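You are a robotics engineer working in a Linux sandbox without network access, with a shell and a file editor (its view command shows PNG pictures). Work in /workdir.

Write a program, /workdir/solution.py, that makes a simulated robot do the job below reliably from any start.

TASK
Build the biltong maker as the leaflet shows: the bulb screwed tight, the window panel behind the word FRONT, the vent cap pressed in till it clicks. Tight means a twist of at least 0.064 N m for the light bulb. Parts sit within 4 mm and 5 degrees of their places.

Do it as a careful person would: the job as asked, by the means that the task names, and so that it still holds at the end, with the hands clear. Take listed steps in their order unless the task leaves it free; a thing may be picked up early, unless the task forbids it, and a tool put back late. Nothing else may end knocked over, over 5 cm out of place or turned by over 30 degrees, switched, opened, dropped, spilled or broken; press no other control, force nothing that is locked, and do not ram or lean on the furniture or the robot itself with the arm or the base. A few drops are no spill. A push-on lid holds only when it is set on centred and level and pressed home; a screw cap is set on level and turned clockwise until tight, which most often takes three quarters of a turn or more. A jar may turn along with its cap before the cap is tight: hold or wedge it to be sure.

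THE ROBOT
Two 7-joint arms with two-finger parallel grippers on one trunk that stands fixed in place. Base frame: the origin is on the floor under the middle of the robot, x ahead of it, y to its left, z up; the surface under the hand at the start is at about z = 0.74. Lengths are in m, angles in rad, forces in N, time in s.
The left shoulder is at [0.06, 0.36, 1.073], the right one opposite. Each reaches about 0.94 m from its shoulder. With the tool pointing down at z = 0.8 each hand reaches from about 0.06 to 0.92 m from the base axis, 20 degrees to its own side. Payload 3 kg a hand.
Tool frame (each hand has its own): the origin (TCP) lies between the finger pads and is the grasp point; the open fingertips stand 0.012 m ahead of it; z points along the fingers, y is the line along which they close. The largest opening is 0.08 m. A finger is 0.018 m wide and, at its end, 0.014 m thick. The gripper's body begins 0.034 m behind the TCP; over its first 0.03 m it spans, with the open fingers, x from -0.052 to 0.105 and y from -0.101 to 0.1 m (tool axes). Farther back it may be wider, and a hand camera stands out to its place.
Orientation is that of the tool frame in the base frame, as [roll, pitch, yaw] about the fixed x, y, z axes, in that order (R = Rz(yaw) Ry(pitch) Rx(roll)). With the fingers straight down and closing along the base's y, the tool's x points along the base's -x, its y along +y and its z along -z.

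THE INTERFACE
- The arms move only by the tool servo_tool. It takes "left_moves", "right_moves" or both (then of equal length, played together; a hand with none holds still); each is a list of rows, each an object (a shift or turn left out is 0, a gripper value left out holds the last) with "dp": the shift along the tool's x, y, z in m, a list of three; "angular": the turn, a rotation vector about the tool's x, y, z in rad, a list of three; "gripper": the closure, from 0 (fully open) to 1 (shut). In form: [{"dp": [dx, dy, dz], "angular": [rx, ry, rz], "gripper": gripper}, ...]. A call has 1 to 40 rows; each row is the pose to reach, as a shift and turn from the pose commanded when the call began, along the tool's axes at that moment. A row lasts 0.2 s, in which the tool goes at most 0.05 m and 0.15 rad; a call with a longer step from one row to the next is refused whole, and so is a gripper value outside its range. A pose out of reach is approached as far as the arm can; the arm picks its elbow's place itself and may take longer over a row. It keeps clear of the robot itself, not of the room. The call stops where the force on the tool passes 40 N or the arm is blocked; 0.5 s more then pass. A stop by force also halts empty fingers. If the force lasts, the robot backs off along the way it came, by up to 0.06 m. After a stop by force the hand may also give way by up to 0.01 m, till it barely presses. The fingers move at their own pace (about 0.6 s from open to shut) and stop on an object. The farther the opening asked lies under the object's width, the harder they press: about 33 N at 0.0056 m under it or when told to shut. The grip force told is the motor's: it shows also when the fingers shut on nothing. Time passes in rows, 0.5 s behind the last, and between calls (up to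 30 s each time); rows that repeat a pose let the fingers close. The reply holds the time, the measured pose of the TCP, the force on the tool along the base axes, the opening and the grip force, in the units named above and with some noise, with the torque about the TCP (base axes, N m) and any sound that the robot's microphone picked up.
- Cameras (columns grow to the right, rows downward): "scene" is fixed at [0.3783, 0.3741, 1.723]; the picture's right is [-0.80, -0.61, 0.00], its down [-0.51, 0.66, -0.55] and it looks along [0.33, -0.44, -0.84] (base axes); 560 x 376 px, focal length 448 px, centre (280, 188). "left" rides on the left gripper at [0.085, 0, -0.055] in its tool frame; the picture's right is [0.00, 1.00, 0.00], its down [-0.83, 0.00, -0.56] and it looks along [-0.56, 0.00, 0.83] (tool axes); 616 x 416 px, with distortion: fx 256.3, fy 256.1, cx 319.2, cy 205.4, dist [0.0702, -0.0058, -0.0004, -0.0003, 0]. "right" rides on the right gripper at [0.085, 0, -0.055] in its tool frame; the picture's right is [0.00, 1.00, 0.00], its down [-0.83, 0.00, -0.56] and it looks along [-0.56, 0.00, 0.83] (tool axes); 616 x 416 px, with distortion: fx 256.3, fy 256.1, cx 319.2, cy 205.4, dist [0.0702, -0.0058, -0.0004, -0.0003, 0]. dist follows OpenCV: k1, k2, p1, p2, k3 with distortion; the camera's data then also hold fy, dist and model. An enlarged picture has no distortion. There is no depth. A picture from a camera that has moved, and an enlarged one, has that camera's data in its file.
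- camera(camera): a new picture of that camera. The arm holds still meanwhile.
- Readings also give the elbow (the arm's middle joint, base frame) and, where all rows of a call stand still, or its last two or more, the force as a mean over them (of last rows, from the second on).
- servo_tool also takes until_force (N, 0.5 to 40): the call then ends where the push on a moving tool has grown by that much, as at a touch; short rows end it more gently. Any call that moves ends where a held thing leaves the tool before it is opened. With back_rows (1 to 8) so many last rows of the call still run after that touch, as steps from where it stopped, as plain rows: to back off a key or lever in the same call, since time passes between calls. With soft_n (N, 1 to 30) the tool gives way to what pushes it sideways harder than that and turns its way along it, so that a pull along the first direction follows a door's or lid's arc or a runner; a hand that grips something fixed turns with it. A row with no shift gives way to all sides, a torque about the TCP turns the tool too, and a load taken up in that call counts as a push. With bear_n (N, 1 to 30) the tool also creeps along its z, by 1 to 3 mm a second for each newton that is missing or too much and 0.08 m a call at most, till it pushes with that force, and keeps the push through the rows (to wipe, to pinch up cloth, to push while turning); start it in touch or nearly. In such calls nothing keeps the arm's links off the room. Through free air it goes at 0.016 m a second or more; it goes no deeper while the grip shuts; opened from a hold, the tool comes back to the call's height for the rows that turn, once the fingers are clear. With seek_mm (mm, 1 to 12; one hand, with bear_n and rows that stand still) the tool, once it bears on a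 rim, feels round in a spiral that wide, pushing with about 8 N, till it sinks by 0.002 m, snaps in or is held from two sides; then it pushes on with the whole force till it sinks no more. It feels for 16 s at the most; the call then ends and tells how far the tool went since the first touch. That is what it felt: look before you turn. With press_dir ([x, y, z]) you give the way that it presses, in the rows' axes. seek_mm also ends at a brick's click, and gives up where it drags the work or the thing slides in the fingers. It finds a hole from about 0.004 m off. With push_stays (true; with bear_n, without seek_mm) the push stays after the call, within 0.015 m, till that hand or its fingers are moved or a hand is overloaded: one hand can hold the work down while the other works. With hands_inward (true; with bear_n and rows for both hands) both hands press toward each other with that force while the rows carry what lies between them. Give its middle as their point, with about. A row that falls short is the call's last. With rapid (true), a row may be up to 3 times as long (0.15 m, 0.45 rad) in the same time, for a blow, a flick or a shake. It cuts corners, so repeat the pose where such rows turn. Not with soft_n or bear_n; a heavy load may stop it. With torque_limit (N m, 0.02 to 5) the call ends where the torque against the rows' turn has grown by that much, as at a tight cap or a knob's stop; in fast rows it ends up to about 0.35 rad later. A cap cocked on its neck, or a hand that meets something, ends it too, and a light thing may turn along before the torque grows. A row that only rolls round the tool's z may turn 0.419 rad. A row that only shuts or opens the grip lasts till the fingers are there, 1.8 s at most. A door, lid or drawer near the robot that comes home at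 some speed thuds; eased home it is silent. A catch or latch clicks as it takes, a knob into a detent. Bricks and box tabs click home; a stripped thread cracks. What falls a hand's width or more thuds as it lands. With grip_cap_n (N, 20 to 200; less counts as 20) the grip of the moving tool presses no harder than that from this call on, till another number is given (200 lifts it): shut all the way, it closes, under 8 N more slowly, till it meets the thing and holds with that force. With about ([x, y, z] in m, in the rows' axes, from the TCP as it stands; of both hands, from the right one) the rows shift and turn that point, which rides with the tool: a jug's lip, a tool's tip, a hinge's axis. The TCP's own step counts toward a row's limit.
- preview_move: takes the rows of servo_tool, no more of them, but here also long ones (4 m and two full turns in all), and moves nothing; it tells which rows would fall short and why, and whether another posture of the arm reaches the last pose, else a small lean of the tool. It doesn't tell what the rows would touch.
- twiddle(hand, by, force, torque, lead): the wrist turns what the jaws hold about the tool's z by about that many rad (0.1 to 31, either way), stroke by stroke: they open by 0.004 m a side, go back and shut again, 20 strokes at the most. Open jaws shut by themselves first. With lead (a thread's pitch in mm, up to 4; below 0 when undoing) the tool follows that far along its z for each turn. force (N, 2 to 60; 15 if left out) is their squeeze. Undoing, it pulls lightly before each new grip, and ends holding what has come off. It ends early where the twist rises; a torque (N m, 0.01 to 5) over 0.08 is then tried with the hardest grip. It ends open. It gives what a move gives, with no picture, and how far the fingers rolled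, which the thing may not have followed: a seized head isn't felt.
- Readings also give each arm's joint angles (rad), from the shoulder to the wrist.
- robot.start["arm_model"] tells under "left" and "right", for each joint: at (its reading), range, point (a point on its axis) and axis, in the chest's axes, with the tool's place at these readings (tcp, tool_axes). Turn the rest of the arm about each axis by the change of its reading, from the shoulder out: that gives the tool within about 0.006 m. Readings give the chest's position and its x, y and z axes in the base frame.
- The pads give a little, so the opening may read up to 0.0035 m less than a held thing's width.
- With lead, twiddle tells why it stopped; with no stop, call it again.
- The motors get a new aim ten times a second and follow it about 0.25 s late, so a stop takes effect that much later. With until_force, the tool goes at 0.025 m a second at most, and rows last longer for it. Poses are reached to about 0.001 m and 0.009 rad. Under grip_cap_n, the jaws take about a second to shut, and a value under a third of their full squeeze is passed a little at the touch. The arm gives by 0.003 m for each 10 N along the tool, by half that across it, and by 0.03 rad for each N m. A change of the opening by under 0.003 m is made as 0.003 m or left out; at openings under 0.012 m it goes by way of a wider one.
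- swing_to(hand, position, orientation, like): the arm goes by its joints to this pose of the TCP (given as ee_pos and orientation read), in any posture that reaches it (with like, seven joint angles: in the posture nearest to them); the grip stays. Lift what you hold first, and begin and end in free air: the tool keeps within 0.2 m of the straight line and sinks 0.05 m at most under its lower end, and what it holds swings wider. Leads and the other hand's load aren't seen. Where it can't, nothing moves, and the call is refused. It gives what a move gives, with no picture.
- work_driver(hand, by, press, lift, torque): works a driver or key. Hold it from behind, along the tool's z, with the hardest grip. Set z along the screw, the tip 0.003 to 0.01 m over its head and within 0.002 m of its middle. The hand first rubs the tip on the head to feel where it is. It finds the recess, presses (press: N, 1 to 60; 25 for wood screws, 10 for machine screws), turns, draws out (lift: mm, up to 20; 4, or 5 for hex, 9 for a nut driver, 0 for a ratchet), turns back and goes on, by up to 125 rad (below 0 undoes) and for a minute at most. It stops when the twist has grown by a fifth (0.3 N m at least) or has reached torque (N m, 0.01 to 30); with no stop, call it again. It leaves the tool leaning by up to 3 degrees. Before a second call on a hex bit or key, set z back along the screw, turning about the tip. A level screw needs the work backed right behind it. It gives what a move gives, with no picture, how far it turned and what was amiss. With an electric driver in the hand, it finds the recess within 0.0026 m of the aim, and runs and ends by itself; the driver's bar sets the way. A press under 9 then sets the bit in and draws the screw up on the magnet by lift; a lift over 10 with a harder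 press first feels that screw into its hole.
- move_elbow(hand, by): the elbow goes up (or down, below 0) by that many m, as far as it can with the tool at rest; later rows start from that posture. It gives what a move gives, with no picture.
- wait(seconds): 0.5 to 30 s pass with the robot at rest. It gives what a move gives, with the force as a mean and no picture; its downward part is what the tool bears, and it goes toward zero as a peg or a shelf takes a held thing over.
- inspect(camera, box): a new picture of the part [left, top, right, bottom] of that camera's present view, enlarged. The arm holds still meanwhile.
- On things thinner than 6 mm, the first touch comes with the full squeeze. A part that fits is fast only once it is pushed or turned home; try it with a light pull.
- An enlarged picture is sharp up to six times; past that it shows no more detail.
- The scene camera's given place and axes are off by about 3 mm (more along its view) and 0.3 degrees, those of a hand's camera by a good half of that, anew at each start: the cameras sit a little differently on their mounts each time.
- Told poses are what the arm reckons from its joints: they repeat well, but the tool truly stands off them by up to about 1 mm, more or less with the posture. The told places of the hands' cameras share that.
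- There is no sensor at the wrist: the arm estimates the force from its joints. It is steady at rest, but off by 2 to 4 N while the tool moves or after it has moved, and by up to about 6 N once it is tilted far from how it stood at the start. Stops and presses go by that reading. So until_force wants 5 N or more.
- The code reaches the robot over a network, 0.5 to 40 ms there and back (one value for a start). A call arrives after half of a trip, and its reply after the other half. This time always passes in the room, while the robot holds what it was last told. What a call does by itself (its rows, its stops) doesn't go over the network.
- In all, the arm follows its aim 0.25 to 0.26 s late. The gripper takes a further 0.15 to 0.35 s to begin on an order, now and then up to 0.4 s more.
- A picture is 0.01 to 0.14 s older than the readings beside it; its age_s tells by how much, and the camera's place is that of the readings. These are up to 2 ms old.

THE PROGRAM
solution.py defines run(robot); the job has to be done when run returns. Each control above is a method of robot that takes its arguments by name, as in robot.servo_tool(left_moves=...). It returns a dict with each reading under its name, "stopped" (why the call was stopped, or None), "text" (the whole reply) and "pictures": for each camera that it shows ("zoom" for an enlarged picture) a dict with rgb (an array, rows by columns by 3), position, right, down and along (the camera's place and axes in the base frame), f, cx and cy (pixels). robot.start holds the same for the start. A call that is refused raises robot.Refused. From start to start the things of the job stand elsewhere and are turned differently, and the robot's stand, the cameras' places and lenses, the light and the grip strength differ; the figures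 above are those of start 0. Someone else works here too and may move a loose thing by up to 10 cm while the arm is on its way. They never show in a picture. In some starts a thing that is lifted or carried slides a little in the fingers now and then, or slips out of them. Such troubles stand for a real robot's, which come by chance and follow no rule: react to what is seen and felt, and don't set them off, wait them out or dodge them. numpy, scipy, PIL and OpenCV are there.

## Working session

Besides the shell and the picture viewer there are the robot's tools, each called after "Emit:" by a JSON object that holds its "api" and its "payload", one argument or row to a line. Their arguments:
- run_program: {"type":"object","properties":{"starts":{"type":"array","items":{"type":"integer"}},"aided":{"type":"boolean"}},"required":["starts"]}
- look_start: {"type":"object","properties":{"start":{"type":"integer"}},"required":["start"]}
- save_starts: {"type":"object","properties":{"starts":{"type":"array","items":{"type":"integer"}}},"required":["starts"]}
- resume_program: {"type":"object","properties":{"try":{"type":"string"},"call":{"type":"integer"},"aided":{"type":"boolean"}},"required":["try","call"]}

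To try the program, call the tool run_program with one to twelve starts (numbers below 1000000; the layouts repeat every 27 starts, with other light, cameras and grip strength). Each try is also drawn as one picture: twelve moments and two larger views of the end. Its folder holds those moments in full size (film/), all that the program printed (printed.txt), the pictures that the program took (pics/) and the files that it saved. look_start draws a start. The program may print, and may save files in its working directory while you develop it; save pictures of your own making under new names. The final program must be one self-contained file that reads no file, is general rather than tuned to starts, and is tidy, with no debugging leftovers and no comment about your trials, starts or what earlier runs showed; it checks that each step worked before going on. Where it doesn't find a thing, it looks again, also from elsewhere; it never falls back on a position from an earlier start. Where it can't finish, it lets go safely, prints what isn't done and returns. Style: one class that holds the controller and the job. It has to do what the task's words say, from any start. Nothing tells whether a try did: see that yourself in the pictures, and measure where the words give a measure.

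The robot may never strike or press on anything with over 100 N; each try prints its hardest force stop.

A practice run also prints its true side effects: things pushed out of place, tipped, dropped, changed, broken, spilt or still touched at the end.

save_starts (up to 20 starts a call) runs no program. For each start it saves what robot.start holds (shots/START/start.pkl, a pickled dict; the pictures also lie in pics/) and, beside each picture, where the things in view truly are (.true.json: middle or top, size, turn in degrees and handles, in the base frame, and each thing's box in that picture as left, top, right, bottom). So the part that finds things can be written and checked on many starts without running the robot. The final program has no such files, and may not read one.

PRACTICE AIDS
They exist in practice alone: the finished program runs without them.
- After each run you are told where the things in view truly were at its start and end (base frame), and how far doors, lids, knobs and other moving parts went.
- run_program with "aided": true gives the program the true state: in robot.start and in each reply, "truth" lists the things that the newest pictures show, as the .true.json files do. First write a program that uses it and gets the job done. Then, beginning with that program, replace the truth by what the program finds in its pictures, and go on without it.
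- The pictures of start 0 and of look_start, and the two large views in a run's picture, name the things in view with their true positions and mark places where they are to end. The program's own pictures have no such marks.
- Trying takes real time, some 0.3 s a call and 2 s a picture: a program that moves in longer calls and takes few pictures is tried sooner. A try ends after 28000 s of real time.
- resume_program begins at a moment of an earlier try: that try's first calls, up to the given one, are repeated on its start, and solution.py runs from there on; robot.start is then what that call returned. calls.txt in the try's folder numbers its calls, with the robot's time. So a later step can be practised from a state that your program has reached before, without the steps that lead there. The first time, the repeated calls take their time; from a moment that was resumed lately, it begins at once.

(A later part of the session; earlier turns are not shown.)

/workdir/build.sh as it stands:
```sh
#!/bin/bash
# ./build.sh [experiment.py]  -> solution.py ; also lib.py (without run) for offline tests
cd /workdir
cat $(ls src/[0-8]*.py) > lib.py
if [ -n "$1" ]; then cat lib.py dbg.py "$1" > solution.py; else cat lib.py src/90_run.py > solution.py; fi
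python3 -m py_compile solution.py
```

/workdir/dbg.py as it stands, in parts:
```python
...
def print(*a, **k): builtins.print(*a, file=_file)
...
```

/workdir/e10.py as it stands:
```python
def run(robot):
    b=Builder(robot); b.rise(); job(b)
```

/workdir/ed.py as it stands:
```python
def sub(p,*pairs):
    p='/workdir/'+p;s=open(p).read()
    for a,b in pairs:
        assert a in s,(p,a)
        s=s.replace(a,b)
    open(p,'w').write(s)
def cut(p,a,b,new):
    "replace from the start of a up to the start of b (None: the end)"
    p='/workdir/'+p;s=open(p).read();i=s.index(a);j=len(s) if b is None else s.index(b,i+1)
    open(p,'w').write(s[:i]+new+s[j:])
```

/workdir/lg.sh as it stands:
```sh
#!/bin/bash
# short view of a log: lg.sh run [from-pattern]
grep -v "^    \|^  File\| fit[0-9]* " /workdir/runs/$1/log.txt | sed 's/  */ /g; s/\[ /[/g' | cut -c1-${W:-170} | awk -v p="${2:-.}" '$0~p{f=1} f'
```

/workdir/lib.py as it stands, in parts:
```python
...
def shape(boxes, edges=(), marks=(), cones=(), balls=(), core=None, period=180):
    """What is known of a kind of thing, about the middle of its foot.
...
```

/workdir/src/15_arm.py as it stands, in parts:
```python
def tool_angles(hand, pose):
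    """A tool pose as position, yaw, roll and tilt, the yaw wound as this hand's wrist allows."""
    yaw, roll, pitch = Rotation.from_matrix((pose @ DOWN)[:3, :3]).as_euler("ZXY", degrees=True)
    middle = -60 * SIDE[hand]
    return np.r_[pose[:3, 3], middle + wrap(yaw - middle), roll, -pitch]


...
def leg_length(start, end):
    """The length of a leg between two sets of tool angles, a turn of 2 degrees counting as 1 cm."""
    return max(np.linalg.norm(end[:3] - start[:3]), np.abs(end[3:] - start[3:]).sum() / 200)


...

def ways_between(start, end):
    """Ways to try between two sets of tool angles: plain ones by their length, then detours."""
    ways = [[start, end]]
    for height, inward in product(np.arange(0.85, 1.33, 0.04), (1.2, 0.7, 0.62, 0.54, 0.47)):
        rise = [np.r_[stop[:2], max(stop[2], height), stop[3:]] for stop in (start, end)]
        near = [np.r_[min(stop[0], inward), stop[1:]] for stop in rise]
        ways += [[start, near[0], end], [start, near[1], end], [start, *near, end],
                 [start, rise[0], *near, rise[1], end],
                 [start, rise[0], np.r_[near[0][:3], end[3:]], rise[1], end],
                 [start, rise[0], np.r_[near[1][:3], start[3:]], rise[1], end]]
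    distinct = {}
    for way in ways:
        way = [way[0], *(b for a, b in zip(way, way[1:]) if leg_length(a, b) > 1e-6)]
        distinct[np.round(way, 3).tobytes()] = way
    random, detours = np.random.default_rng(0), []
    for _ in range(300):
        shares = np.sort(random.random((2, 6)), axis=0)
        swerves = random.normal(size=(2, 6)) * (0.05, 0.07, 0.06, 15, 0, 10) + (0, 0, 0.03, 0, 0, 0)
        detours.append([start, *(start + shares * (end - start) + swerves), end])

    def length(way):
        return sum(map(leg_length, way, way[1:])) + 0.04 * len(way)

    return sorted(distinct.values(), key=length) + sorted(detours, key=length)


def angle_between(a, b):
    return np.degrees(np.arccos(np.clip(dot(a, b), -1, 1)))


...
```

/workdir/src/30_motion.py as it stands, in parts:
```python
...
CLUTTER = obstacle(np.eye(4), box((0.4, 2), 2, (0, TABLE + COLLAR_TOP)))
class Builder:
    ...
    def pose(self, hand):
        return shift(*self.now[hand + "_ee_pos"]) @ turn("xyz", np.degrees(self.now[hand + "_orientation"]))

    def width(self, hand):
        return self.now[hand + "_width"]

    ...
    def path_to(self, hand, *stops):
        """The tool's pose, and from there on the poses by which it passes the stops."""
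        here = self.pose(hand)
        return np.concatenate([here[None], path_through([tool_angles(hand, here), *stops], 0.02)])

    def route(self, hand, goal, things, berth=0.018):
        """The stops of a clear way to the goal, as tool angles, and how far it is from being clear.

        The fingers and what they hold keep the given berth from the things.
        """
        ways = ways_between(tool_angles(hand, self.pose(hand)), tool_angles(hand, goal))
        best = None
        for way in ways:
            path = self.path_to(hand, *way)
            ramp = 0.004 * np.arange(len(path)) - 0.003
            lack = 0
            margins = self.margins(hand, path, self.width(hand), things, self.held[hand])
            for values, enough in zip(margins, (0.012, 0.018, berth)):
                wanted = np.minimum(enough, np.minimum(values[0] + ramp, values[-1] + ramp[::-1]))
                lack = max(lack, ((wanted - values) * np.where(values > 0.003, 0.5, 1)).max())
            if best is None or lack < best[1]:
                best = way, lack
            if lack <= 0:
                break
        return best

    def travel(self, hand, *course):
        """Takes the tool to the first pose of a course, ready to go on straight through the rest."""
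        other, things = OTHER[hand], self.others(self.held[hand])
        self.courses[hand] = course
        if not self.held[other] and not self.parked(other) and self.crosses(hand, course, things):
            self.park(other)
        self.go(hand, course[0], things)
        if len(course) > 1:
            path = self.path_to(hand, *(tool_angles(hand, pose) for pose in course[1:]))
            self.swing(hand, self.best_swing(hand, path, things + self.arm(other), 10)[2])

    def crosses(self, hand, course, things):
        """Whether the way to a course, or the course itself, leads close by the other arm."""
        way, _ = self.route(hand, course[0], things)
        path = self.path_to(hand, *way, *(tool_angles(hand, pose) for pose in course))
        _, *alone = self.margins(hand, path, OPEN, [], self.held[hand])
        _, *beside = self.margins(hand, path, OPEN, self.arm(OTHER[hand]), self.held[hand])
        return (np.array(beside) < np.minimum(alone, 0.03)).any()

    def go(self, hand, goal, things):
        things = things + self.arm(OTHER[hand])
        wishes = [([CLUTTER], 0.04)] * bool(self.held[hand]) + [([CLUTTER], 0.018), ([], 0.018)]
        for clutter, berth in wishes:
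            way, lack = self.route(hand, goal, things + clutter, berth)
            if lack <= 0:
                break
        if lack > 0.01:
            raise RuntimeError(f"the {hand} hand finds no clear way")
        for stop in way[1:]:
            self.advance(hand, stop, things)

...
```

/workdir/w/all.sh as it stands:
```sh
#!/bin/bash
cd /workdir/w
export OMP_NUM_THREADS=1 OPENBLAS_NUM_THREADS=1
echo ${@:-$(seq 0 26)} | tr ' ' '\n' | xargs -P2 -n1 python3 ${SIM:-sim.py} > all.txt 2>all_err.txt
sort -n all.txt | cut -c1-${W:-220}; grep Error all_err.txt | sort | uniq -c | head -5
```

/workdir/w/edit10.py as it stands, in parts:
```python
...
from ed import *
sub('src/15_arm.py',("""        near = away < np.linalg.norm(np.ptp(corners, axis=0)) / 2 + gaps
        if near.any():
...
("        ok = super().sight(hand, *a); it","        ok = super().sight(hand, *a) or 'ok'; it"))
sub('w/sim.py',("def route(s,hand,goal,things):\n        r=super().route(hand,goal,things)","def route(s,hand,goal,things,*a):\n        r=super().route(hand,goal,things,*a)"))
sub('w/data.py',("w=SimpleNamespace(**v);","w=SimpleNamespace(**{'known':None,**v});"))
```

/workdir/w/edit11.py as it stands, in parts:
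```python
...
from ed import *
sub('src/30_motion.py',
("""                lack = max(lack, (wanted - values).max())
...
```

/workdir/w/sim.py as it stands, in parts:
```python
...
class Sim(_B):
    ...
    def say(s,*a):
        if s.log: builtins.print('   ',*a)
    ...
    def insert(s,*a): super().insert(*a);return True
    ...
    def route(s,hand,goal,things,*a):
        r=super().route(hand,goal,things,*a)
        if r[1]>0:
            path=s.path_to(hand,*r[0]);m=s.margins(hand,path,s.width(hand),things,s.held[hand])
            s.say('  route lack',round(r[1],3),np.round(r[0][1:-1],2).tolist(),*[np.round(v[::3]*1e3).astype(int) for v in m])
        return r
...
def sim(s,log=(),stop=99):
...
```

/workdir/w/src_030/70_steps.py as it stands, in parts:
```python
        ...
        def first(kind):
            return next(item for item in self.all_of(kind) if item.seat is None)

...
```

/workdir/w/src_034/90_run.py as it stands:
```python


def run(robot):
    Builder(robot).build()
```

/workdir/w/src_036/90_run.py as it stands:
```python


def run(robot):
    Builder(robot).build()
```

```bash
cd /workdir && cat > w/edit12.py <<'E'
import sys; sys.path.insert(0,'/workdir')
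from ed import *
cut('src/30_motion.py','    def route(self','    def travel(self','''    def lack_of_room(self, hand, way, things, berth):
        """How far a way is from being clear; near its ends it may be as tight as it is there."""
        path = self.path_to(hand, *way)
        ramp = 0.004 * np.arange(len(path)) - 0.003
        margins = np.array(self.margins(hand, path, self.width(hand), things, self.held[hand]))
        wanted = np.minimum(margins[:, :1] + ramp, margins[:, -1:] + ramp[::-1])
        wanted = np.minimum(wanted, [[0.012], [0.018], [berth]])
        return ((wanted - margins) * np.where(margins > 0.003, 0.5, 1)).max()

    def route(self, hand, goal, things, berth=0.018, bends=0):
        """How far the best way to the goal is from being clear, and its stops, as tool angles.

        The fingers and what they hold keep the given berth from the things. If no plain way is
        clear, the best one is bent so many times at random, and each change for the better is kept.
        """
        ways = ways_between(tool_angles(hand, self.pose(hand)), tool_angles(hand, goal))
        least, best, random = np.inf, None, np.random.default_rng(0)
        for way in ways + [None] * bends:
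            way = way or bent(best, random)
            lack = self.lack_of_room(hand, way, things, berth)
            if lack < least:
                least, best = lack, way
            if lack <= 0:
                break
        return least, best

''')
sub('src/30_motion.py',
("        way, _ = self.route(hand, course[0], things)\n","        _, way = self.route(hand, course[0], things)\n"),
("""        wishes = [([CLUTTER], 0.04)] * bool(self.held[hand]) + [([CLUTTER], 0.018), ([], 0.018)]
        for clutter, berth in wishes:
            way, lack = self.route(hand, goal, things + clutter, berth)
""","""        wishes = [([CLUTTER], 0.04, 0), ([CLUTTER], 0.018, 100), ([], 0.018, 400)]
        for clutter, berth, bends in wishes[not self.held[hand]:]:
            lack, way = self.route(hand, goal, things + clutter, berth, bends)
"""))
cut('src/15_arm.py','def ways_between(','def angle_between','''def ways_between(start, end):
    """Plain ways between two sets of tool angles, over the top or round the front, shortest first."""
    ways = [[start, end]]
    for height, inward in product(np.arange(0.85, 1.33, 0.04), (1.2, 0.7, 0.62, 0.54, 0.47)):
        rise = [np.r_[stop[:2], max(stop[2], height), stop[3:]] for stop in (start, end)]
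        near = [np.r_[min(stop[0], inward), stop[1:]] for stop in rise]
        ways += [[start, near[0], end], [start, near[1], end], [start, *near, end],
                 [start, rise[0], *near, rise[1], end],
                 [start, rise[0], np.r_[near[0][:3], end[3:]], rise[1], end],
                 [start, rise[0], np.r_[near[1][:3], start[3:]], rise[1], end]]
    distinct = {}
    for way in ways:
        way = [way[0], *(b for a, b in zip(way, way[1:]) if leg_length(a, b) > 1e-6)]
        distinct[np.round(way, 3).tobytes()] = way
    return sorted(distinct.values(), key=lambda way: sum(map(leg_length, way, way[1:])) + 0.04 * len(way))


def bent(way, random):
    """A way whose stops have swerved a little; a way with few stops may get one more."""
    way = list(way)
    if len(way) < 3 or (len(way) < 5 and random.random() < 0.5):
        leg = random.integers(1, len(way))
        way.insert(leg, way[leg - 1] + random.random() * (way[leg] - way[leg - 1]))
    swerves = random.normal(size=(len(way) - 2, 6)) * (0.05, 0.07, 0.06, 20, 8, 10) * random.random()
    return [way[0], *(way[1:-1] + swerves), way[-1]]


''')
E
python3 w/edit12.py && python3 - <<'E'
import sys; sys.path.insert(0,'/workdir')
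from ed import *
sub('dbg.py',("""    def route(self, hand, goal, things, berth=0.018):
        r = super().route(hand, goal, things, berth)
        if r[1] > 0 and berth < 0.02: print('   route lack', hand, round(r[1], 4),""","""    def route(self, hand, goal, things, berth=0.018, bends=0):
        r = super().route(hand, goal, things, berth, bends)
        if r[0] > 0 and bends > 100: print('   route lack', hand, round(r[0], 4),"""))
sub('w/sim.py',("""        if r[1]>0:
            path=s.path_to(hand,*r[0]);m=s.margins(hand,path,s.width(hand),things,s.held[hand])
            s.say('  route lack',round(r[1],3),np.round(r[0][1:-1],2).tolist(),""","""        if r[0]>0 and a and a[1]>100: s.notes.append(f'lack {s.step} {r[0]*1e3:.0f}')
        if r[0]>0 and a and a[1]:
            path=s.path_to(hand,*r[1]);m=s.margins(hand,path,s.width(hand),things,s.held[hand])
            s.say('  route lack',round(r[0],3),np.round(r[1][1:-1],2).tolist(),"""))
E
./build.sh && w/all.sh 17 22 5 10
```

```text
 5 [ 0.695 -0.12 ] ok calls 357 swings 16 t 700 cpu 59 {} []
10 [ 0.769 -0.138] ok calls 384 swings 22 t 720 cpu 68 {} []
17 [0.695 0.03 ] ok calls 322 swings 12 t 642 cpu 75 {} ['lack r2 1', 'lack r2 0']
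22 [0.695 0.03 ] ok calls 330 swings 20 t 664 cpu 65 {} ['lack r2 0', 'lack r2 0']
```

```bash
cd /workdir && cp -r src w/src_038 && ./build.sh e10.py
```

```text
(no output)
```

Emit:
{"api": "run_program", "payload": {
  "starts": [87,90,91,93,94,95,96,97,98,99],
  "aided": true
}}

```text
start 87: the program ran to its end; ended at 864 s after 349 calls; force stops 0; side effects: none; picture: runs/038_start87/film.png
truly, at the start (base frame, m): back panel middle [0.795, 0.435, 0.866], turned 16.0 degrees; window panel middle [0.824, 0.335, 0.866], turned 16.0 degrees; gauze panel middle [0.808, 0.39, 0.865], turned 16.0 degrees; gauze panel middle [0.837, 0.29, 0.865], turned 16.0 degrees; drip pan middle [0.694, -0.316, 0.749], turned -106.0 degrees; hanging rod middle [0.597, 0.045, 0.76], turned -91.0 degrees; hanging rod middle [0.632, 0.044, 0.76], turned -91.0 degrees; hanging rod middle [0.667, 0.043, 0.76], turned -91.0 degrees; vented lid middle [0.893, -0.294, 0.758], turned 82.0 degrees; light bulb middle [0.612, 0.261, 0.78], turned -71.0 degrees; vent cap middle [0.649, -0.125, 0.752], turned -94.0 degrees; bulb stand middle [0.612, 0.261, 0.752], turned -71.0 degrees; panel holder middle [0.818, 0.357, 0.758], turned -74.0 degrees
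truly, at the end (base frame, m): back panel middle [0.837, 0.064, 0.869], turned -90.0 degrees; window panel middle [0.702, 0.064, 0.869], turned 90.0 degrees; gauze panel middle [0.771, 0.165, 0.869], turned 180.0 degrees; gauze panel middle [0.77, -0.039, 0.869], turned 0.0 degrees; drip pan middle [0.77, 0.065, 0.867], turned -90.0 degrees; hanging rod middle [0.597, 0.045, 0.76], turned -91.0 degrees; hanging rod middle [0.601, 0.459, 0.746], turned -90.0 degrees; hanging rod middle [0.681, -0.48, 0.746], turned -180.0 degrees; vented lid middle [0.893, -0.294, 0.758], turned 82.0 degrees; light bulb middle [0.77, 0.063, 0.815], turned -71.0 degrees; vent cap middle [0.649, -0.125, 0.752], turned -94.0 degrees
TROUBLE [146] the back slipped out of the fingers
TROUBLE [165] the fingers didn't get round the back
TROUBLE [268] the gauze slipped out of the fingers
TROUBLE [269] the left hand was stopped on its way
TROUBLE [307] there is no way to get the rod to its place
TROUBLE [317] there is no way to get the rod to its place
TROUBLE [327] there is no way to get the rod to its place
TROUBLE [337] there is no way to get the rod to its place
TROUBLE [347] there is no way to get the rod to its place
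FAILED r0
failed: ['r0'] calls 349 t 864

start 90: the program ran to its end; ended at 1137 s after 411 calls; force stops 0; side effects: none; picture: runs/038_start90/film.png
truly, at the start (base frame, m): back panel middle [0.783, 0.327, 0.866], turned 9.0 degrees; window panel middle [0.799, 0.225, 0.866], turned 9.0 degrees; gauze panel middle [0.79, 0.282, 0.865], turned 9.0 degrees; gauze panel middle [0.806, 0.179, 0.865], turned 9.0 degrees; drip pan middle [0.666, -0.399, 0.749], turned 102.0 degrees; hanging rod middle [0.562, -0.064, 0.746], turned -98.0 degrees; hanging rod middle [0.64, -0.052, 0.76], turned -93.0 degrees; hanging rod middle [0.675, -0.053, 0.76], turned -93.0 degrees; vented lid middle [0.853, -0.443, 0.758], turned -91.0 degrees; light bulb middle [0.602, 0.136, 0.78], turned -84.0 degrees; vent cap middle [0.654, -0.2, 0.752], turned -98.0 degrees; bulb stand middle [0.602, 0.136, 0.752], turned -84.0 degrees; panel holder middle [0.796, 0.247, 0.758], turned -81.0 degrees; rod rest middle [0.639, -0.052, 0.75], turned -93.0 degrees
truly, at the end (base frame, m): back panel middle [0.849, -0.108, 0.869], turned -90.0 degrees; window panel middle [0.713, -0.107, 0.869], turned -90.0 degrees; gauze panel middle [0.78, -0.005, 0.87], turned 180.0 degrees; gauze panel middle [0.781, -0.209, 0.869], turned 0.0 degrees; drip pan middle [0.781, -0.106, 0.867], turned 90.0 degrees; hanging rod middle [0.745, -0.108, 0.971], turned -90.0 degrees; hanging rod middle [0.815, -0.107, 0.971], turned -90.0 degrees; hanging rod middle [0.676, -0.053, 0.76], turned -93.0 degrees; vented lid middle [0.853, -0.443, 0.758], turned -91.0 degrees; light bulb middle [0.781, -0.107, 0.815], turned -84.0 degrees; vent cap middle [0.654, -0.2, 0.752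], turned -98.0 degrees
TROUBLE [40] there is no place to lay a rod aside
TROUBLE [51] there is no place to lay a rod aside
TROUBLE [62] there is no place to lay a rod aside
TROUBLE [73] there is no place to lay a rod aside
TROUBLE [84] there is no place to lay a rod aside
FAILED room2
TROUBLE [365] there is no way to get the rod to its place
TROUBLE [376] there is no way to get the rod to its place
TROUBLE [387] there is no way to get the rod to its place
TROUBLE [398] there is no way to get the rod to its place
TROUBLE [409] there is no way to get the rod to its place
FAILED r2
failed: ['room2', 'r2'] calls 411 t 1137

start 91: the program ran to its end; ended at 602 s after 245 calls; force stops 0; side effects: bd back on the floor; picture: runs/038_start91/film.png
truly, at the start (base frame, m): back panel middle [0.763, 0.291, 0.866], turned -6.0 degrees; window panel middle [0.752, 0.188, 0.866], turned -6.0 degrees; gauze panel middle [0.758, 0.245, 0.865], turned -6.0 degrees; gauze panel middle [0.747, 0.142, 0.865], turned -6.0 degrees; drip pan middle [0.665, -0.429, 0.749], turned -93.0 degrees; hanging rod middle [0.573, -0.264, 0.746], turned 89.0 degrees; hanging rod middle [0.631, -0.12, 0.76], turned -90.0 degrees; hanging rod middle [0.666, -0.12, 0.76], turned -90.0 degrees; vented lid middle [0.85, -0.408, 0.758], turned -87.0 degrees; light bulb middle [0.585, 0.036, 0.78], turned -101.0 degrees; vent cap middle [0.663, -0.278, 0.752], turned -86.0 degrees; bulb stand middle [0.585, 0.036, 0.752], turned -101.0 degrees; panel holder middle [0.754, 0.21, 0.758], turned -96.0 degrees; rod rest middle [0.63, -0.12, 0.75], turned -90.0 degrees
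truly, at the end (base frame, m): back panel middle [0.634, 0.432, 0.117], turned 2.0 degrees; window panel middle [0.752, 0.188, 0.866], turned -6.0 degrees; gauze panel middle [0.758, 0.245, 0.865], turned -6.0 degrees; gauze panel middle [0.747, 0.142, 0.865], turned -6.0 degrees; drip pan middle [0.772, -0.139, 0.867], turned -90.0 degrees; hanging rod middle [0.573, -0.264, 0.746], turned 89.0 degrees; hanging rod middle [0.679, -0.6, 0.746], turned 180.0 degrees; hanging rod middle [0.679, -0.661, 0.746], turned 180.0 degrees; vented lid middle [0.85, -0.408, 0.758], turned -87.0 degrees; light bulb middle [0.771, -0.14, 0.815], turned -99.0 degrees; vent cap middle [0.663, -0.278, 0.752], turned -86.0 degrees
TROUBLE [143] the back slipped out of the fingers
TROUBLE [172] the back is nowhere to be seen
TROUBLE [195] the back is nowhere to be seen
TROUBLE [218] the back is nowhere to be seen
TROUBLE [242] the back is nowhere to be seen
FAILED back
failed: ['back'] calls 245 t 602

start 93: the program ran to its end; ended at 947 s after 402 calls; force stops 0; side effects: none; picture: runs/038_start93/film.png
truly, at the start (base frame, m): back panel middle [0.767, 0.386, 0.866], turned 23.0 degrees; window panel middle [0.808, 0.291, 0.866], turned 23.0 degrees; gauze panel middle [0.785, 0.344, 0.865], turned 23.0 degrees; gauze panel middle [0.826, 0.248, 0.865], turned 23.0 degrees; drip pan middle [0.595, -0.326, 0.749], turned -92.0 degrees; hanging rod middle [0.51, -0.065, 0.746], turned 95.0 degrees; hanging rod middle [0.581, -0.02, 0.76], turned -90.0 degrees; hanging rod middle [0.616, -0.02, 0.76], turned -90.0 degrees; vented lid middle [0.767, -0.325, 0.758], turned -98.0 degrees; light bulb middle [0.548, 0.18, 0.78], turned -113.0 degrees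; vent cap middle [0.576, -0.167, 0.752], turned -78.0 degrees; bulb stand middle [0.548, 0.18, 0.752], turned -113.0 degrees; rod rest middle [0.58, -0.02, 0.75], turned -90.0 degrees; grooved base middle [0.745, -0.02, 0.804], turned -90.0 degrees; panel holder middle [0.799, 0.311, 0.758], turned -67.0 degrees
truly, at the end (base frame, m): back panel middle [0.812, -0.019, 0.869], turned -90.0 degrees; window panel middle [0.677, -0.019, 0.869], turned -90.0 degrees; gauze panel middle [0.745, 0.082, 0.869], turned -180.0 degrees; gauze panel middle [0.745, -0.122, 0.869], turned 0.0 degrees; drip pan middle [0.744, -0.019, 0.867], turned -90.0 degrees; hanging rod middle [0.709, -0.02, 0.971], turned 90.0 degrees; hanging rod middle [0.745, -0.02, 0.971], turned -90.0 degrees; hanging rod middle [0.779, -0.021, 0.971], turned -90.0 degrees; vented lid middle [0.745, -0.019, 0.995], turned -90.0 degrees; light bulb middle [0.744, -0.02, 0.815], turned 129.0 degrees; vent cap middle [0.745, -0.019, 1.015], turned -78.0 degrees
TROUBLE [114] the back slipped out of the fingers
failed: [] calls 402 t 947

start 94: the program ran to its end; ended at 533 s after 217 calls; force stops 0; side effects: none; picture: runs/038_start94/film.png
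truly, at the start (base frame, m): back panel middle [0.831, 0.286, 0.866], turned -12.0 degrees; window panel middle [0.81, 0.185, 0.866], turned -12.0 degrees; gauze panel middle [0.822, 0.241, 0.865], turned -12.0 degrees; gauze panel middle [0.801, 0.139, 0.865], turned -12.0 degrees; drip pan middle [0.58, -0.377, 0.749], turned -95.0 degrees; hanging rod middle [0.549, -0.052, 0.76], turned -99.0 degrees; hanging rod middle [0.584, -0.057, 0.76], turned -99.0 degrees; hanging rod middle [0.619, -0.063, 0.76], turned -99.0 degrees; vented lid middle [0.8, -0.386, 0.758], turned -117.0 degrees; light bulb middle [0.551, 0.147, 0.78], turned -99.0 degrees; vent cap middle [0.584, -0.223, 0.752], turned -106.0 degrees; bulb stand middle [0.551, 0.147, 0.752], turned -99.0 degrees; panel holder middle [0.815, 0.207, 0.758], turned -102.0 degrees; rod rest middle [0.583, -0.057, 0.75], turned -99.0 degrees; grooved base middle [0.745, -0.07, 0.804], turned -90.0 degrees
truly, at the end (base frame, m): back panel middle [0.831, 0.289, 0.865], turned -12.0 degrees; window panel middle [0.81, 0.185, 0.866], turned -12.0 degrees; gauze panel middle [0.822, 0.241, 0.865], turned -12.0 degrees; gauze panel middle [0.801, 0.139, 0.865], turned -12.0 degrees; drip pan middle [0.745, -0.069, 0.867], turned -90.0 degrees; hanging rod middle [0.55, -0.052, 0.76], turned -99.0 degrees; hanging rod middle [0.584, -0.057, 0.76], turned -99.0 degrees; hanging rod middle [0.639, -0.56, 0.746], turned 180.0 degrees; vented lid middle [0.8, -0.386, 0.758], turned -117.0 degrees; light bulb middle [0.745, -0.07, 0.815], turned -98.0 degrees; vent cap middle [0.584, -0.223, 0.752], turned -106.0 degrees
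TROUBLE [121] the fingers didn't get round the back
TROUBLE [141] the fingers didn't get round the back
TROUBLE [164] the fingers didn't get round the back
TROUBLE [184] the fingers didn't get round the back
TROUBLE [207] the fingers didn't get round the back
FAILED back
failed: ['back'] calls 217 t 533

start 95: the program ran to its end; ended at 464 s after 198 calls; force stops 0; side effects: none; picture: runs/038_start95/film.png
truly, at the start (base frame, m): back panel middle [0.801, 0.381, 0.866], turned -23.0 degrees; window panel middle [0.761, 0.285, 0.866], turned -23.0 degrees; gauze panel middle [0.783, 0.339, 0.865], turned -23.0 degrees; gauze panel middle [0.743, 0.243, 0.865], turned -23.0 degrees; drip pan middle [0.563, -0.334, 0.749], turned -86.0 degrees; hanging rod middle [0.496, -0.02, 0.76], turned -90.0 degrees; hanging rod middle [0.531, -0.02, 0.76], turned -90.0 degrees; hanging rod middle [0.586, 0.012, 0.746], turned -89.0 degrees; vented lid middle [0.731, -0.352, 0.758], turned 90.0 degrees; light bulb middle [0.534, 0.179, 0.78], turned -64.0 degrees; vent cap middle [0.525, -0.176, 0.752], turned -103.0 degrees; bulb stand middle [0.534, 0.179, 0.752], turned -64.0 degrees; rod rest middle [0.53, -0.02, 0.75], turned -90.0 degrees; grooved base middle [0.695, -0.02, 0.804], turned -90.0 degrees; panel holder middle [0.77, 0.306, 0.758], turned -113.0 degrees
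truly, at the end (base frame, m): back panel middle [0.801, 0.381, 0.866], turned -23.0 degrees; window panel middle [0.761, 0.285, 0.866], turned -23.0 degrees; gauze panel middle [0.783, 0.339, 0.865], turned -23.0 degrees; gauze panel middle [0.743, 0.243, 0.865], turned -23.0 degrees; drip pan middle [0.715, -0.019, 0.867], turned -91.0 degrees; hanging rod middle [0.496, -0.02, 0.76], turned -90.0 degrees; hanging rod middle [0.531, -0.02, 0.76], turned -90.0 degrees; hanging rod middle [0.541, 0.34, 0.746], turned -90.0 degrees; vented lid middle [0.731, -0.352, 0.758], turned 90.0 degrees; light bulb middle [0.715, -0.021, 0.815], turned -63.0 degrees; vent cap middle [0.525, -0.176, 0.752], turned -103.0 degrees
TROUBLE [122] the fingers didn't get round the back
TROUBLE [140] the fingers didn't get round the back
TROUBLE [158] the fingers didn't get round the back
TROUBLE [176] the fingers didn't get round the back
TROUBLE [196] the fingers didn't get round the back
FAILED back
failed: ['back'] calls 198 t 464

start 96: the program ran to its end; ended at 620 s after 276 calls; force stops 0; side effects: none; picture: runs/038_start96/film.png
truly, at the start (base frame, m): back panel middle [0.785, 0.25, 0.866], turned 25.0 degrees; window panel middle [0.829, 0.156, 0.866], turned 25.0 degrees; gauze panel middle [0.805, 0.208, 0.865], turned 25.0 degrees; gauze panel middle [0.849, 0.114, 0.865], turned 25.0 degrees; drip pan middle [0.643, -0.44, 0.749], turned -84.0 degrees; hanging rod middle [0.594, -0.116, 0.76], turned -89.0 degrees; hanging rod middle [0.629, -0.115, 0.76], turned -89.0 degrees; hanging rod middle [0.664, -0.115, 0.76], turned -89.0 degrees; vented lid middle [0.814, -0.419, 0.758], turned -90.0 degrees; light bulb middle [0.617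, 0.059, 0.78], turned -85.0 degrees; vent cap middle [0.62, -0.273, 0.752], turned 180.0 degrees; bulb stand middle [0.617, 0.059, 0.752], turned -85.0 degrees; panel holder middle [0.82, 0.176, 0.758], turned -65.0 degrees; rod rest middle [0.628, -0.115, 0.75], turned -89.0 degrees
truly, at the end (base frame, m): back panel middle [0.788, 0.256, 0.879], turned 25.0 degrees; window panel middle [0.829, 0.156, 0.866], turned 26.0 degrees; gauze panel middle [0.804, 0.208, 0.865], turned 26.0 degrees; gauze panel middle [0.849, 0.114, 0.865], turned 26.0 degrees; drip pan middle [0.767, -0.144, 0.867], turned -90.0 degrees; hanging rod middle [0.595, -0.116, 0.76], turned -89.0 degrees; hanging rod middle [0.678, -0.6, 0.746], turned 180.0 degrees; hanging rod middle [0.678, -0.66, 0.746], turned -180.0 degrees; vented lid middle [0.814, -0.419, 0.758], turned -90.0 degrees; light bulb middle [0.767, -0.146, 0.815], turned -84.0 degrees; vent cap middle [0.62, -0.273, 0.752], turned 180.0 degrees
TROUBLE [184] the fingers didn't get round the back
TROUBLE [207] the fingers didn't get round the back
TROUBLE [226] the fingers didn't get round the back
TROUBLE [248] the fingers didn't get round the back
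TROUBLE [267] the fingers didn't get round the back
FAILED back
failed: ['back'] calls 276 t 620

start 97: the program ran to its end; ended at 887 s after 369 calls; force stops 0; side effects: none; picture: runs/038_start97/film.png
truly, at the start (base frame, m): back panel middle [0.773, 0.39, 0.866], turned -16.0 degrees; window panel middle [0.744, 0.29, 0.866], turned -16.0 degrees; gauze panel middle [0.76, 0.346, 0.865], turned -16.0 degrees; gauze panel middle [0.731, 0.246, 0.865], turned -16.0 degrees; drip pan middle [0.593, -0.365, 0.749], turned -79.0 degrees; hanging rod middle [0.535, -0.015, 0.76], turned -91.0 degrees; hanging rod middle [0.57, -0.015, 0.76], turned -91.0 degrees; hanging rod middle [0.605, -0.016, 0.76], turned -91.0 degrees; vented lid middle [0.798, -0.3, 0.758], turned -102.0 degrees; light bulb middle [0.541, 0.139, 0.78], turned -99.0 degrees; vent cap middle [0.599, -0.161, 0.752], turned -88.0 degrees; bulb stand middle [0.541, 0.139, 0.752], turned -99.0 degrees; rod rest middle [0.57, -0.015, 0.75], turned -91.0 degrees; panel holder middle [0.75, 0.312, 0.758], turned -106.0 degrees; grooved base middle [0.745, -0.02, 0.804], turned -90.0 degrees
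truly, at the end (base frame, m): back panel middle [0.811, -0.019, 0.869], turned -90.0 degrees; window panel middle [0.676, -0.021, 0.869], turned -90.0 degrees; gauze panel middle [0.743, 0.082, 0.869], turned -180.0 degrees; gauze panel middle [0.745, -0.122, 0.87], turned 0.0 degrees; drip pan middle [0.744, -0.018, 0.867], turned -90.0 degrees; hanging rod middle [0.709, -0.02, 0.971], turned -89.0 degrees; hanging rod middle [0.744, -0.019, 0.971], turned -89.0 degrees; hanging rod middle [0.778, -0.019, 0.971], turned -89.0 degrees; vented lid middle [0.744, -0.021, 0.995], turned -90.0 degrees; light bulb middle [0.744, -0.02, 0.815], turned 142.0 degrees; vent cap middle [0.744, -0.021, 1.015], turned -88.0 degrees
failed: [] calls 369 t 887

start 98: the program ran to its end; ended at 924 s after 372 calls; force stops 0; side effects: none; picture: runs/038_start98/film.png
truly, at the start (base frame, m): back panel middle [0.728, 0.393, 0.866], turned -17.0 degrees; window panel middle [0.699, 0.293, 0.866], turned -17.0 degrees; gauze panel middle [0.715, 0.348, 0.865], turned -17.0 degrees; gauze panel middle [0.685, 0.249, 0.865], turned -17.0 degrees; drip pan middle [0.544, -0.308, 0.749], turned 90.0 degrees; hanging rod middle [0.493, 0.028, 0.76], turned -80.0 degrees; hanging rod middle [0.527, 0.034, 0.76], turned -80.0 degrees; hanging rod middle [0.562, 0.04, 0.76], turned -80.0 degrees; vented lid middle [0.728, -0.299, 0.758], turned -99.0 degrees; light bulb middle [0.503, 0.203, 0.78], turned -82.0 degrees; vent cap middle [0.553, -0.136, 0.752], turned -67.0 degrees; bulb stand middle [0.503, 0.203, 0.752], turned -82.0 degrees; panel holder middle [0.705, 0.315, 0.758], turned -107.0 degrees; grooved base middle [0.695, 0.03, 0.804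], turned -90.0 degrees; rod rest middle [0.526, 0.034, 0.75], turned -80.0 degrees
truly, at the end (base frame, m): back panel middle [0.76, 0.03, 0.869], turned -90.0 degrees; window panel middle [0.625, 0.03, 0.869], turned -90.0 degrees; gauze panel middle [0.693, 0.132, 0.869], turned 180.0 degrees; gauze panel middle [0.692, -0.073, 0.87], turned 0.0 degrees; drip pan middle [0.692, 0.031, 0.867], turned 89.0 degrees; hanging rod middle [0.658, 0.029, 0.971], turned -90.0 degrees; hanging rod middle [0.693, 0.028, 0.971], turned 90.0 degrees; hanging rod middle [0.728, 0.029, 0.971], turned 90.0 degrees; vented lid middle [0.692, 0.029, 0.995], turned -90.0 degrees; light bulb middle [0.693, 0.03, 0.815], turned -82.0 degrees; vent cap middle [0.692, 0.029, 1.015], turned -70.0 degrees
failed: [] calls 372 t 924

start 99: the program ran to its end; ended at 1068 s after 453 calls; force stops 0; side effects: none; picture: runs/038_start99/film.png
truly, at the start (base frame, m): back panel middle [0.683, 0.344, 0.866], turned 11.0 degrees; window panel middle [0.703, 0.242, 0.866], turned 11.0 degrees; gauze panel middle [0.692, 0.299, 0.865], turned 11.0 degrees; gauze panel middle [0.712, 0.197, 0.865], turned 11.0 degrees; drip pan middle [0.589, -0.407, 0.749], turned -84.0 degrees; hanging rod middle [0.54, -0.059, 0.76], turned -87.0 degrees; hanging rod middle [0.575, -0.057, 0.76], turned -87.0 degrees; hanging rod middle [0.61, -0.055, 0.76], turned -87.0 degrees; vented lid middle [0.801, -0.367, 0.758], turned -114.0 degrees; light bulb middle [0.536, 0.097, 0.78], turned -83.0 degrees; vent cap middle [0.583, -0.235, 0.752], turned -57.0 degrees; bulb stand middle [0.536, 0.097, 0.752], turned -83.0 degrees; panel holder middle [0.699, 0.264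, 0.758], turned -79.0 degrees
truly, at the end (base frame, m): back panel middle [0.812, -0.07, 0.869], turned -90.0 degrees; window panel middle [0.677, -0.071, 0.869], turned -90.0 degrees; gauze panel middle [0.745, 0.032, 0.869], turned 180.0 degrees; gauze panel middle [0.745, -0.172, 0.869], turned 0.0 degrees; drip pan middle [0.745, -0.068, 0.867], turned -90.0 degrees; hanging rod middle [0.71, -0.07, 0.971], turned -90.0 degrees; hanging rod middle [0.744, -0.069, 0.971], turned -90.0 degrees; hanging rod middle [0.78, -0.07, 0.971], turned -90.0 degrees; vented lid middle [0.744, -0.07, 0.995], turned -90.0 degrees; light bulb middle [0.745, -0.07, 0.815], turned -82.0 degrees; vent cap middle [0.744, -0.07, 1.015], turned -57.0 degrees
TROUBLE [123] the fingers didn't get round the back
TROUBLE [146] the fingers didn't get round the back
TROUBLE [187] the window is not where it was seen
TROUBLE [305] the rod slipped out of the fingers
failed: [] calls 453 t 1068
```

```bash
cd /workdir; for s in 94 95 96; do echo "## $s"; W=150 ./lg.sh 038_start$s "==== pan" | head -14; done
```

```text
## 94
==== pan
PLAN back cost 1.27 left [-35, 0, 219, 0, 0, 15] -> right [35, 0, 224, 180, 0, 38] spin 0 cpu 4.9
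 [101] t=298 go left [0.78 0.3 1.03 -11.45 -1.9 14.97] elbow y 0.31 sw 10 cpu 0.1
 [107] GRIP back w 0.009 f 25.3
 [110] t=317 go right [0.52 -0.45 1.2 0. 0. -0. ] elbow y -0.35 sw -1 cpu 0.1
 [113] t=326 go left [0.53 0.03 1.07 -70. 0. 15. ] elbow y 0.32 sw -0 cpu 0.5
 [114] t=331 go right [0.57 -0.07 1.13 109.66 -0.2 37.99] elbow y -0.33 sw 0 cpu 0.1
TROUBLE [121] the fingers didn't get round the back

 [122] t=344 go right [0.6 -0.4 1.23 0. 0. -8. ] elbow y -0.37 sw -0 cpu 0.1
 [124] t=347 go right [0.62 -0.1 1.23 0. 0. -8. ] elbow y -0.30 sw 3 cpu 0.1
 [128] t=352 go right [0.45 -0.15 1.16 60. 0. 17. ] elbow y -0.38 sw -2 cpu 0.1
 [130] t=356 go right [0.48 -0.23 1.07 75. 0. 41. ] elbow y -0.43 sw 11 cpu 0.0
 [131] follow_up True gauze [0.7972 0.1318 0.7512] ypr [-11.77 -0.15 -1.33] q 0.54 moved [-1.5 0.2 3.2]mm [0.48 -0.15 -0.2 ]deg
## 95
==== pan
PLAN back cost 0.41 left [-35, 0, 224, 0, 0, 30] spin 0 cpu 0.8
 [115] t=304 go left [0.74 0.41 1.03 -22.56 -1.86 29.97] elbow y 0.33 sw 10 cpu 0.1
TROUBLE [122] the fingers didn't get round the back

 [123] t=317 go left [0.6 0.27 1.23 0. 0. -8. ] elbow y 0.33 sw 3 cpu 0.1
 [125] t=320 go right [0.6 -0.4 1.23 0. 0. -8. ] elbow y -0.36 sw -2 cpu 0.1
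 [127] t=323 go right [0.62 -0.1 1.23 0. 0. -8. ] elbow y -0.26 sw -10 cpu 0.1
 [129] t=327 go left [0.72 0.4 1.1 -15. 0. -7. ] elbow y 0.31 sw 19 cpu 0.0
 [131] t=330 go left [0.62 0.38 1.05 0. 0. 17. ] elbow y 0.38 sw -3 cpu 0.0
 [132] follow_up True gauze [0.7395 0.2336 0.748 ] ypr [-22.58 0.01 -1.76] q 0.58 moved [0.1 -0. 0.1]mm [-0.01 -0.01 -0.05]deg
 [132] follow_up True window [0.7601 0.2819 0.7471] ypr [-22.51 -0.06 -1.45] q 0.60 moved [0.6 1. -0.4]mm [0.31 -0.07 -0. ]deg
 [132] follow_up True gauze [0.7805 0.3295 0.7479] ypr [-22.47 -0.21 -1.74] q 0.56 moved [0.7 0.2 0.2]mm [0.01 -0.21 0.03]deg
 [132] SEARCH 1 back
## 96
==== pan
PLAN back cost 1.52 left [-35, 0, 219, 0, 0, 15] -> right [35, 0, 224, 180, 0, 38] spin 0 cpu 4.1
 [163] t=390 go left [0.73 0.23 1.03 25.54 -1.66 15.02] elbow y 0.25 sw 17 cpu 0.1
 [169] GRIP back w 0.009 f 21.0
 [172] t=407 go right [0.52 -0.45 1.2 0. 0. -0. ] elbow y -0.38 sw 3 cpu 0.1
 [176] t=418 go left [0.53 0.03 1.07 -70. 0. 15. ] elbow y 0.32 sw -0 cpu 0.3
 [177] t=423 go right [0.57 -0.07 1.13 110.43 -0.09 38.1 ] elbow y -0.32 sw -1 cpu 0.1
TROUBLE [184] the fingers didn't get round the back

 [185] t=437 go right [0.6 -0.4 1.23 0. 0. -8. ] elbow y -0.36 sw -1 cpu 0.1
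 [187] t=439 go right [0.62 -0.1 1.23 0. 0. -8. ] elbow y -0.28 sw -2 cpu 0.1
 [191] t=445 go right [0.45 -0.15 1.16 60. 0. 17. ] elbow y -0.42 sw 5 cpu 0.1
 [193] t=448 go right [0.48 -0.23 1.07 75. 0. 41. ] elbow y -0.50 sw 22 cpu 0.1
 [194] follow_up True gauze [0.8517 0.106 0.7494] ypr [25.43 0.12 -1.78] q 0.55 moved [-2.1 0.2 1.2]mm [0. 0.14 -0.09]deg
```

```bash
cd /workdir && grep -A12 "==== pan" runs/038_start94/log.txt | grep -v "^    \|^  File" | cut -c1-220; sed -n 112,123p runs/038_start94/calls.txt | cut -c1-250
```

```text
==== pan
PLAN back cost 1.27 left [-35, 0, 219, 0, 0, 15] -> right [35, 0, 224, 180, 0, 38] spin 0 cpu 4.9
  [101] t=298 go left [  0.78   0.3    1.03 -11.45  -1.9   14.97] elbow y 0.31 sw 10 cpu 0.1
  [102] fit14 back [0.8291 0.2834 0.7476] ypr [-11.46   0.04  -2.06] q 0.39 moved [ 0.7  0.1 -0.1]mm [-0.16  0.01 -0.01]deg
  [106] fit15 back [0.8295 0.2834 0.7474] ypr [-11.46   0.03  -1.91] q 0.49 moved [ 0.4  0.1 -0.1]mm [ 0.15 -0.01  0.  ]deg
  [107] GRIP back w 0.009 f 25.3
  [110] t=317 go right [ 0.52 -0.45  1.2   0.    0.   -0.  ] elbow y -0.35 sw -1 cpu 0.1
  [113] t=326 go left [  0.53   0.03   1.07 -70.     0.    15.  ] elbow y 0.32 sw -0 cpu 0.5
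  [114] t=331 go right [  0.57  -0.07   1.13 109.66  -0.2   37.99] elbow y -0.33 sw 0 cpu 0.1
  [115] fit16 back [0.5419 0.0002 0.8512] ypr [-70.37  -0.03   0.24] q 0.66 moved [1.1 0.7 1.1]mm [ 0.04 -0.01 -0.03]deg
  [119] fit17 back [0.542  0.0002 0.8512] ypr [-70.37  -0.03   0.24] q 0.00 moved [-0. -0.  0.]mm [ 0. -0. -0.]deg
TROUBLE [121] the fingers didn't get round the back
112 322.9 s servo_tool
113 325.7 s servo_tool
114 330.7 s servo_tool
115 330.7 s inspect
116 331.7 s servo_tool
117 333.6 s servo_tool
118 336.0 s servo_tool
119 336.0 s inspect
120 336.9 s servo_tool
121 339.1 s servo_tool
122 344.3 s servo_tool
123 344.3 s inspect
```

```bash
cd /workdir && for s in 87 94 95 96 99; do echo "## $s"; grep -B4 "didn't get round" runs/038_start$s/log.txt | grep "fit\|STOP" | head -4 | sed 's/  */ /g' | cut -c1-150; done; python3 - <<'E'
import cv2,numpy as np,glob,re
ims=[]
for s,n in ((94,16),(94,17),(95,14),(95,15)):
    f=f'runs/038_start{s}/fits/{n:03d}.jpg'; im=cv2.imread(f)
    ims.append(cv2.resize(im,(int(im.shape[1]*360/im.shape[0]),360)))
w=max(ims[0].shape[1]+ims[1].shape[1],ims[2].shape[1]+ims[3].shape[1])
rows=[np.hstack(ims[i:i+2]) for i in (0,2)]
cv2.imwrite('w/a.png',np.vstack([np.pad(r,((0,0),(0,w-r.shape[1]),(0,0))) for r in rows]))
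E
```

```text
## 87
 [159] fit21 back [0.7778 0.4264 0.7687] ypr [15.55 4.47 -0.1 ] q 0.33 moved [ 0.2 0. -0. ]mm [-0.03 0. 0.03]deg
 [163] fit22 back [0.7778 0.4264 0.7687] ypr [15.55 4.47 -0.1 ] q 0.00 moved [ 0. -0. 0.]mm [ 0. 0. -0.]deg
## 94
 [115] fit16 back [0.5419 0.0002 0.8512] ypr [-70.37 -0.03 0.24] q 0.66 moved [1.1 0.7 1.1]mm [ 0.04 -0.01 -0.03]deg
 [119] fit17 back [0.542 0.0002 0.8512] ypr [-70.37 -0.03 0.24] q 0.00 moved [-0. -0. 0.]mm [ 0. -0. -0.]deg
 [135] fit19 back [ 0.5405 -0.0011 0.8499] ypr [-69.89 -0.07 -0.03] q 0.67 moved [ 1. -0. -0.1]mm [-0.13 -0. -0.03]deg
 [139] fit20 back [ 0.5406 -0.0012 0.8499] ypr [-69.89 -0.07 -0.03] q 0.00 moved [0. 0. 0.]mm [-0. -0. 0.]deg
## 95
 [116] fit17 back [0.7988 0.3774 0.7476] ypr [-22.53 0.03 -1.87] q 0.58 moved [-0.4 0.1 0.2]mm [-0. -0. 0.03]deg
 [120] fit18 back [0.7988 0.3774 0.7476] ypr [-22.53 0.03 -1.87] q 0.00 moved [-0. 0. 0.]mm [-0. -0. 0.]deg
 [134] fit19 back [0.7992 0.3782 0.7474] ypr [-22.54 -0.05 -1.64] q 0.58 moved [-0.8 0. -0.1]mm [-0.08 0.01 0.13]deg
 [138] fit20 back [0.7992 0.3782 0.7474] ypr [-22.54 -0.05 -1.64] q 0.00 moved [0. 0. 0.]mm [-0. -0. -0.]deg
## 96
 [178] fit22 back [0.5406 0.0012 0.8503] ypr [-70.06 0.76 -0.02] q 0.63 moved [-0.2 0.2 0.3]mm [-0.11 0.54 0.03]deg
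 [182] fit23 back [0.5405 0.0011 0.8503] ypr [-70.06 0.76 -0.02] q 0.00 moved [ 0. 0. -0.]mm [-0. 0. -0.]deg
 [201] fit25 back [ 0.5404 -0.0012 0.8506] ypr [-69.64 -0.02 0.02] q 0.66 moved [1.7 0.1 0.7]mm [ 0.05 -0.04 0.08]deg
 [205] fit26 back [ 0.5404 -0.0012 0.8506] ypr [-69.64 -0.02 0.02] q 0.00 moved [0. 0. 0.]mm [ 0. 0. -0.]deg
## 99
 [117] fit17 back [0.5399 0.0001 0.8497] ypr [-69.82 0.21 0.07] q 0.64 moved [ 1.1 -0.8 0.3]mm [-0.02 0.11 -0.03]deg
 [121] fit18 back [0.54 0.0001 0.8497] ypr [-69.82 0.21 0.07] q 0.00 moved [ 0. -0. 0.]mm [ 0. -0. 0.]deg
 [140] fit20 back [ 0.5393 -0.0021 0.8508] ypr [-70.31 -0.05 -0.25] q 0.65 moved [ 1.7 -0.4 0.7]mm [-0.12 0.06 0.04]deg
 [144] fit21 back [ 0.5392 -0.0023 0.8507] ypr [-70.42 -0.05 -0.25] q 0.00 moved [-0. 0. 0.]mm [ 0. -0. -0.]deg
```

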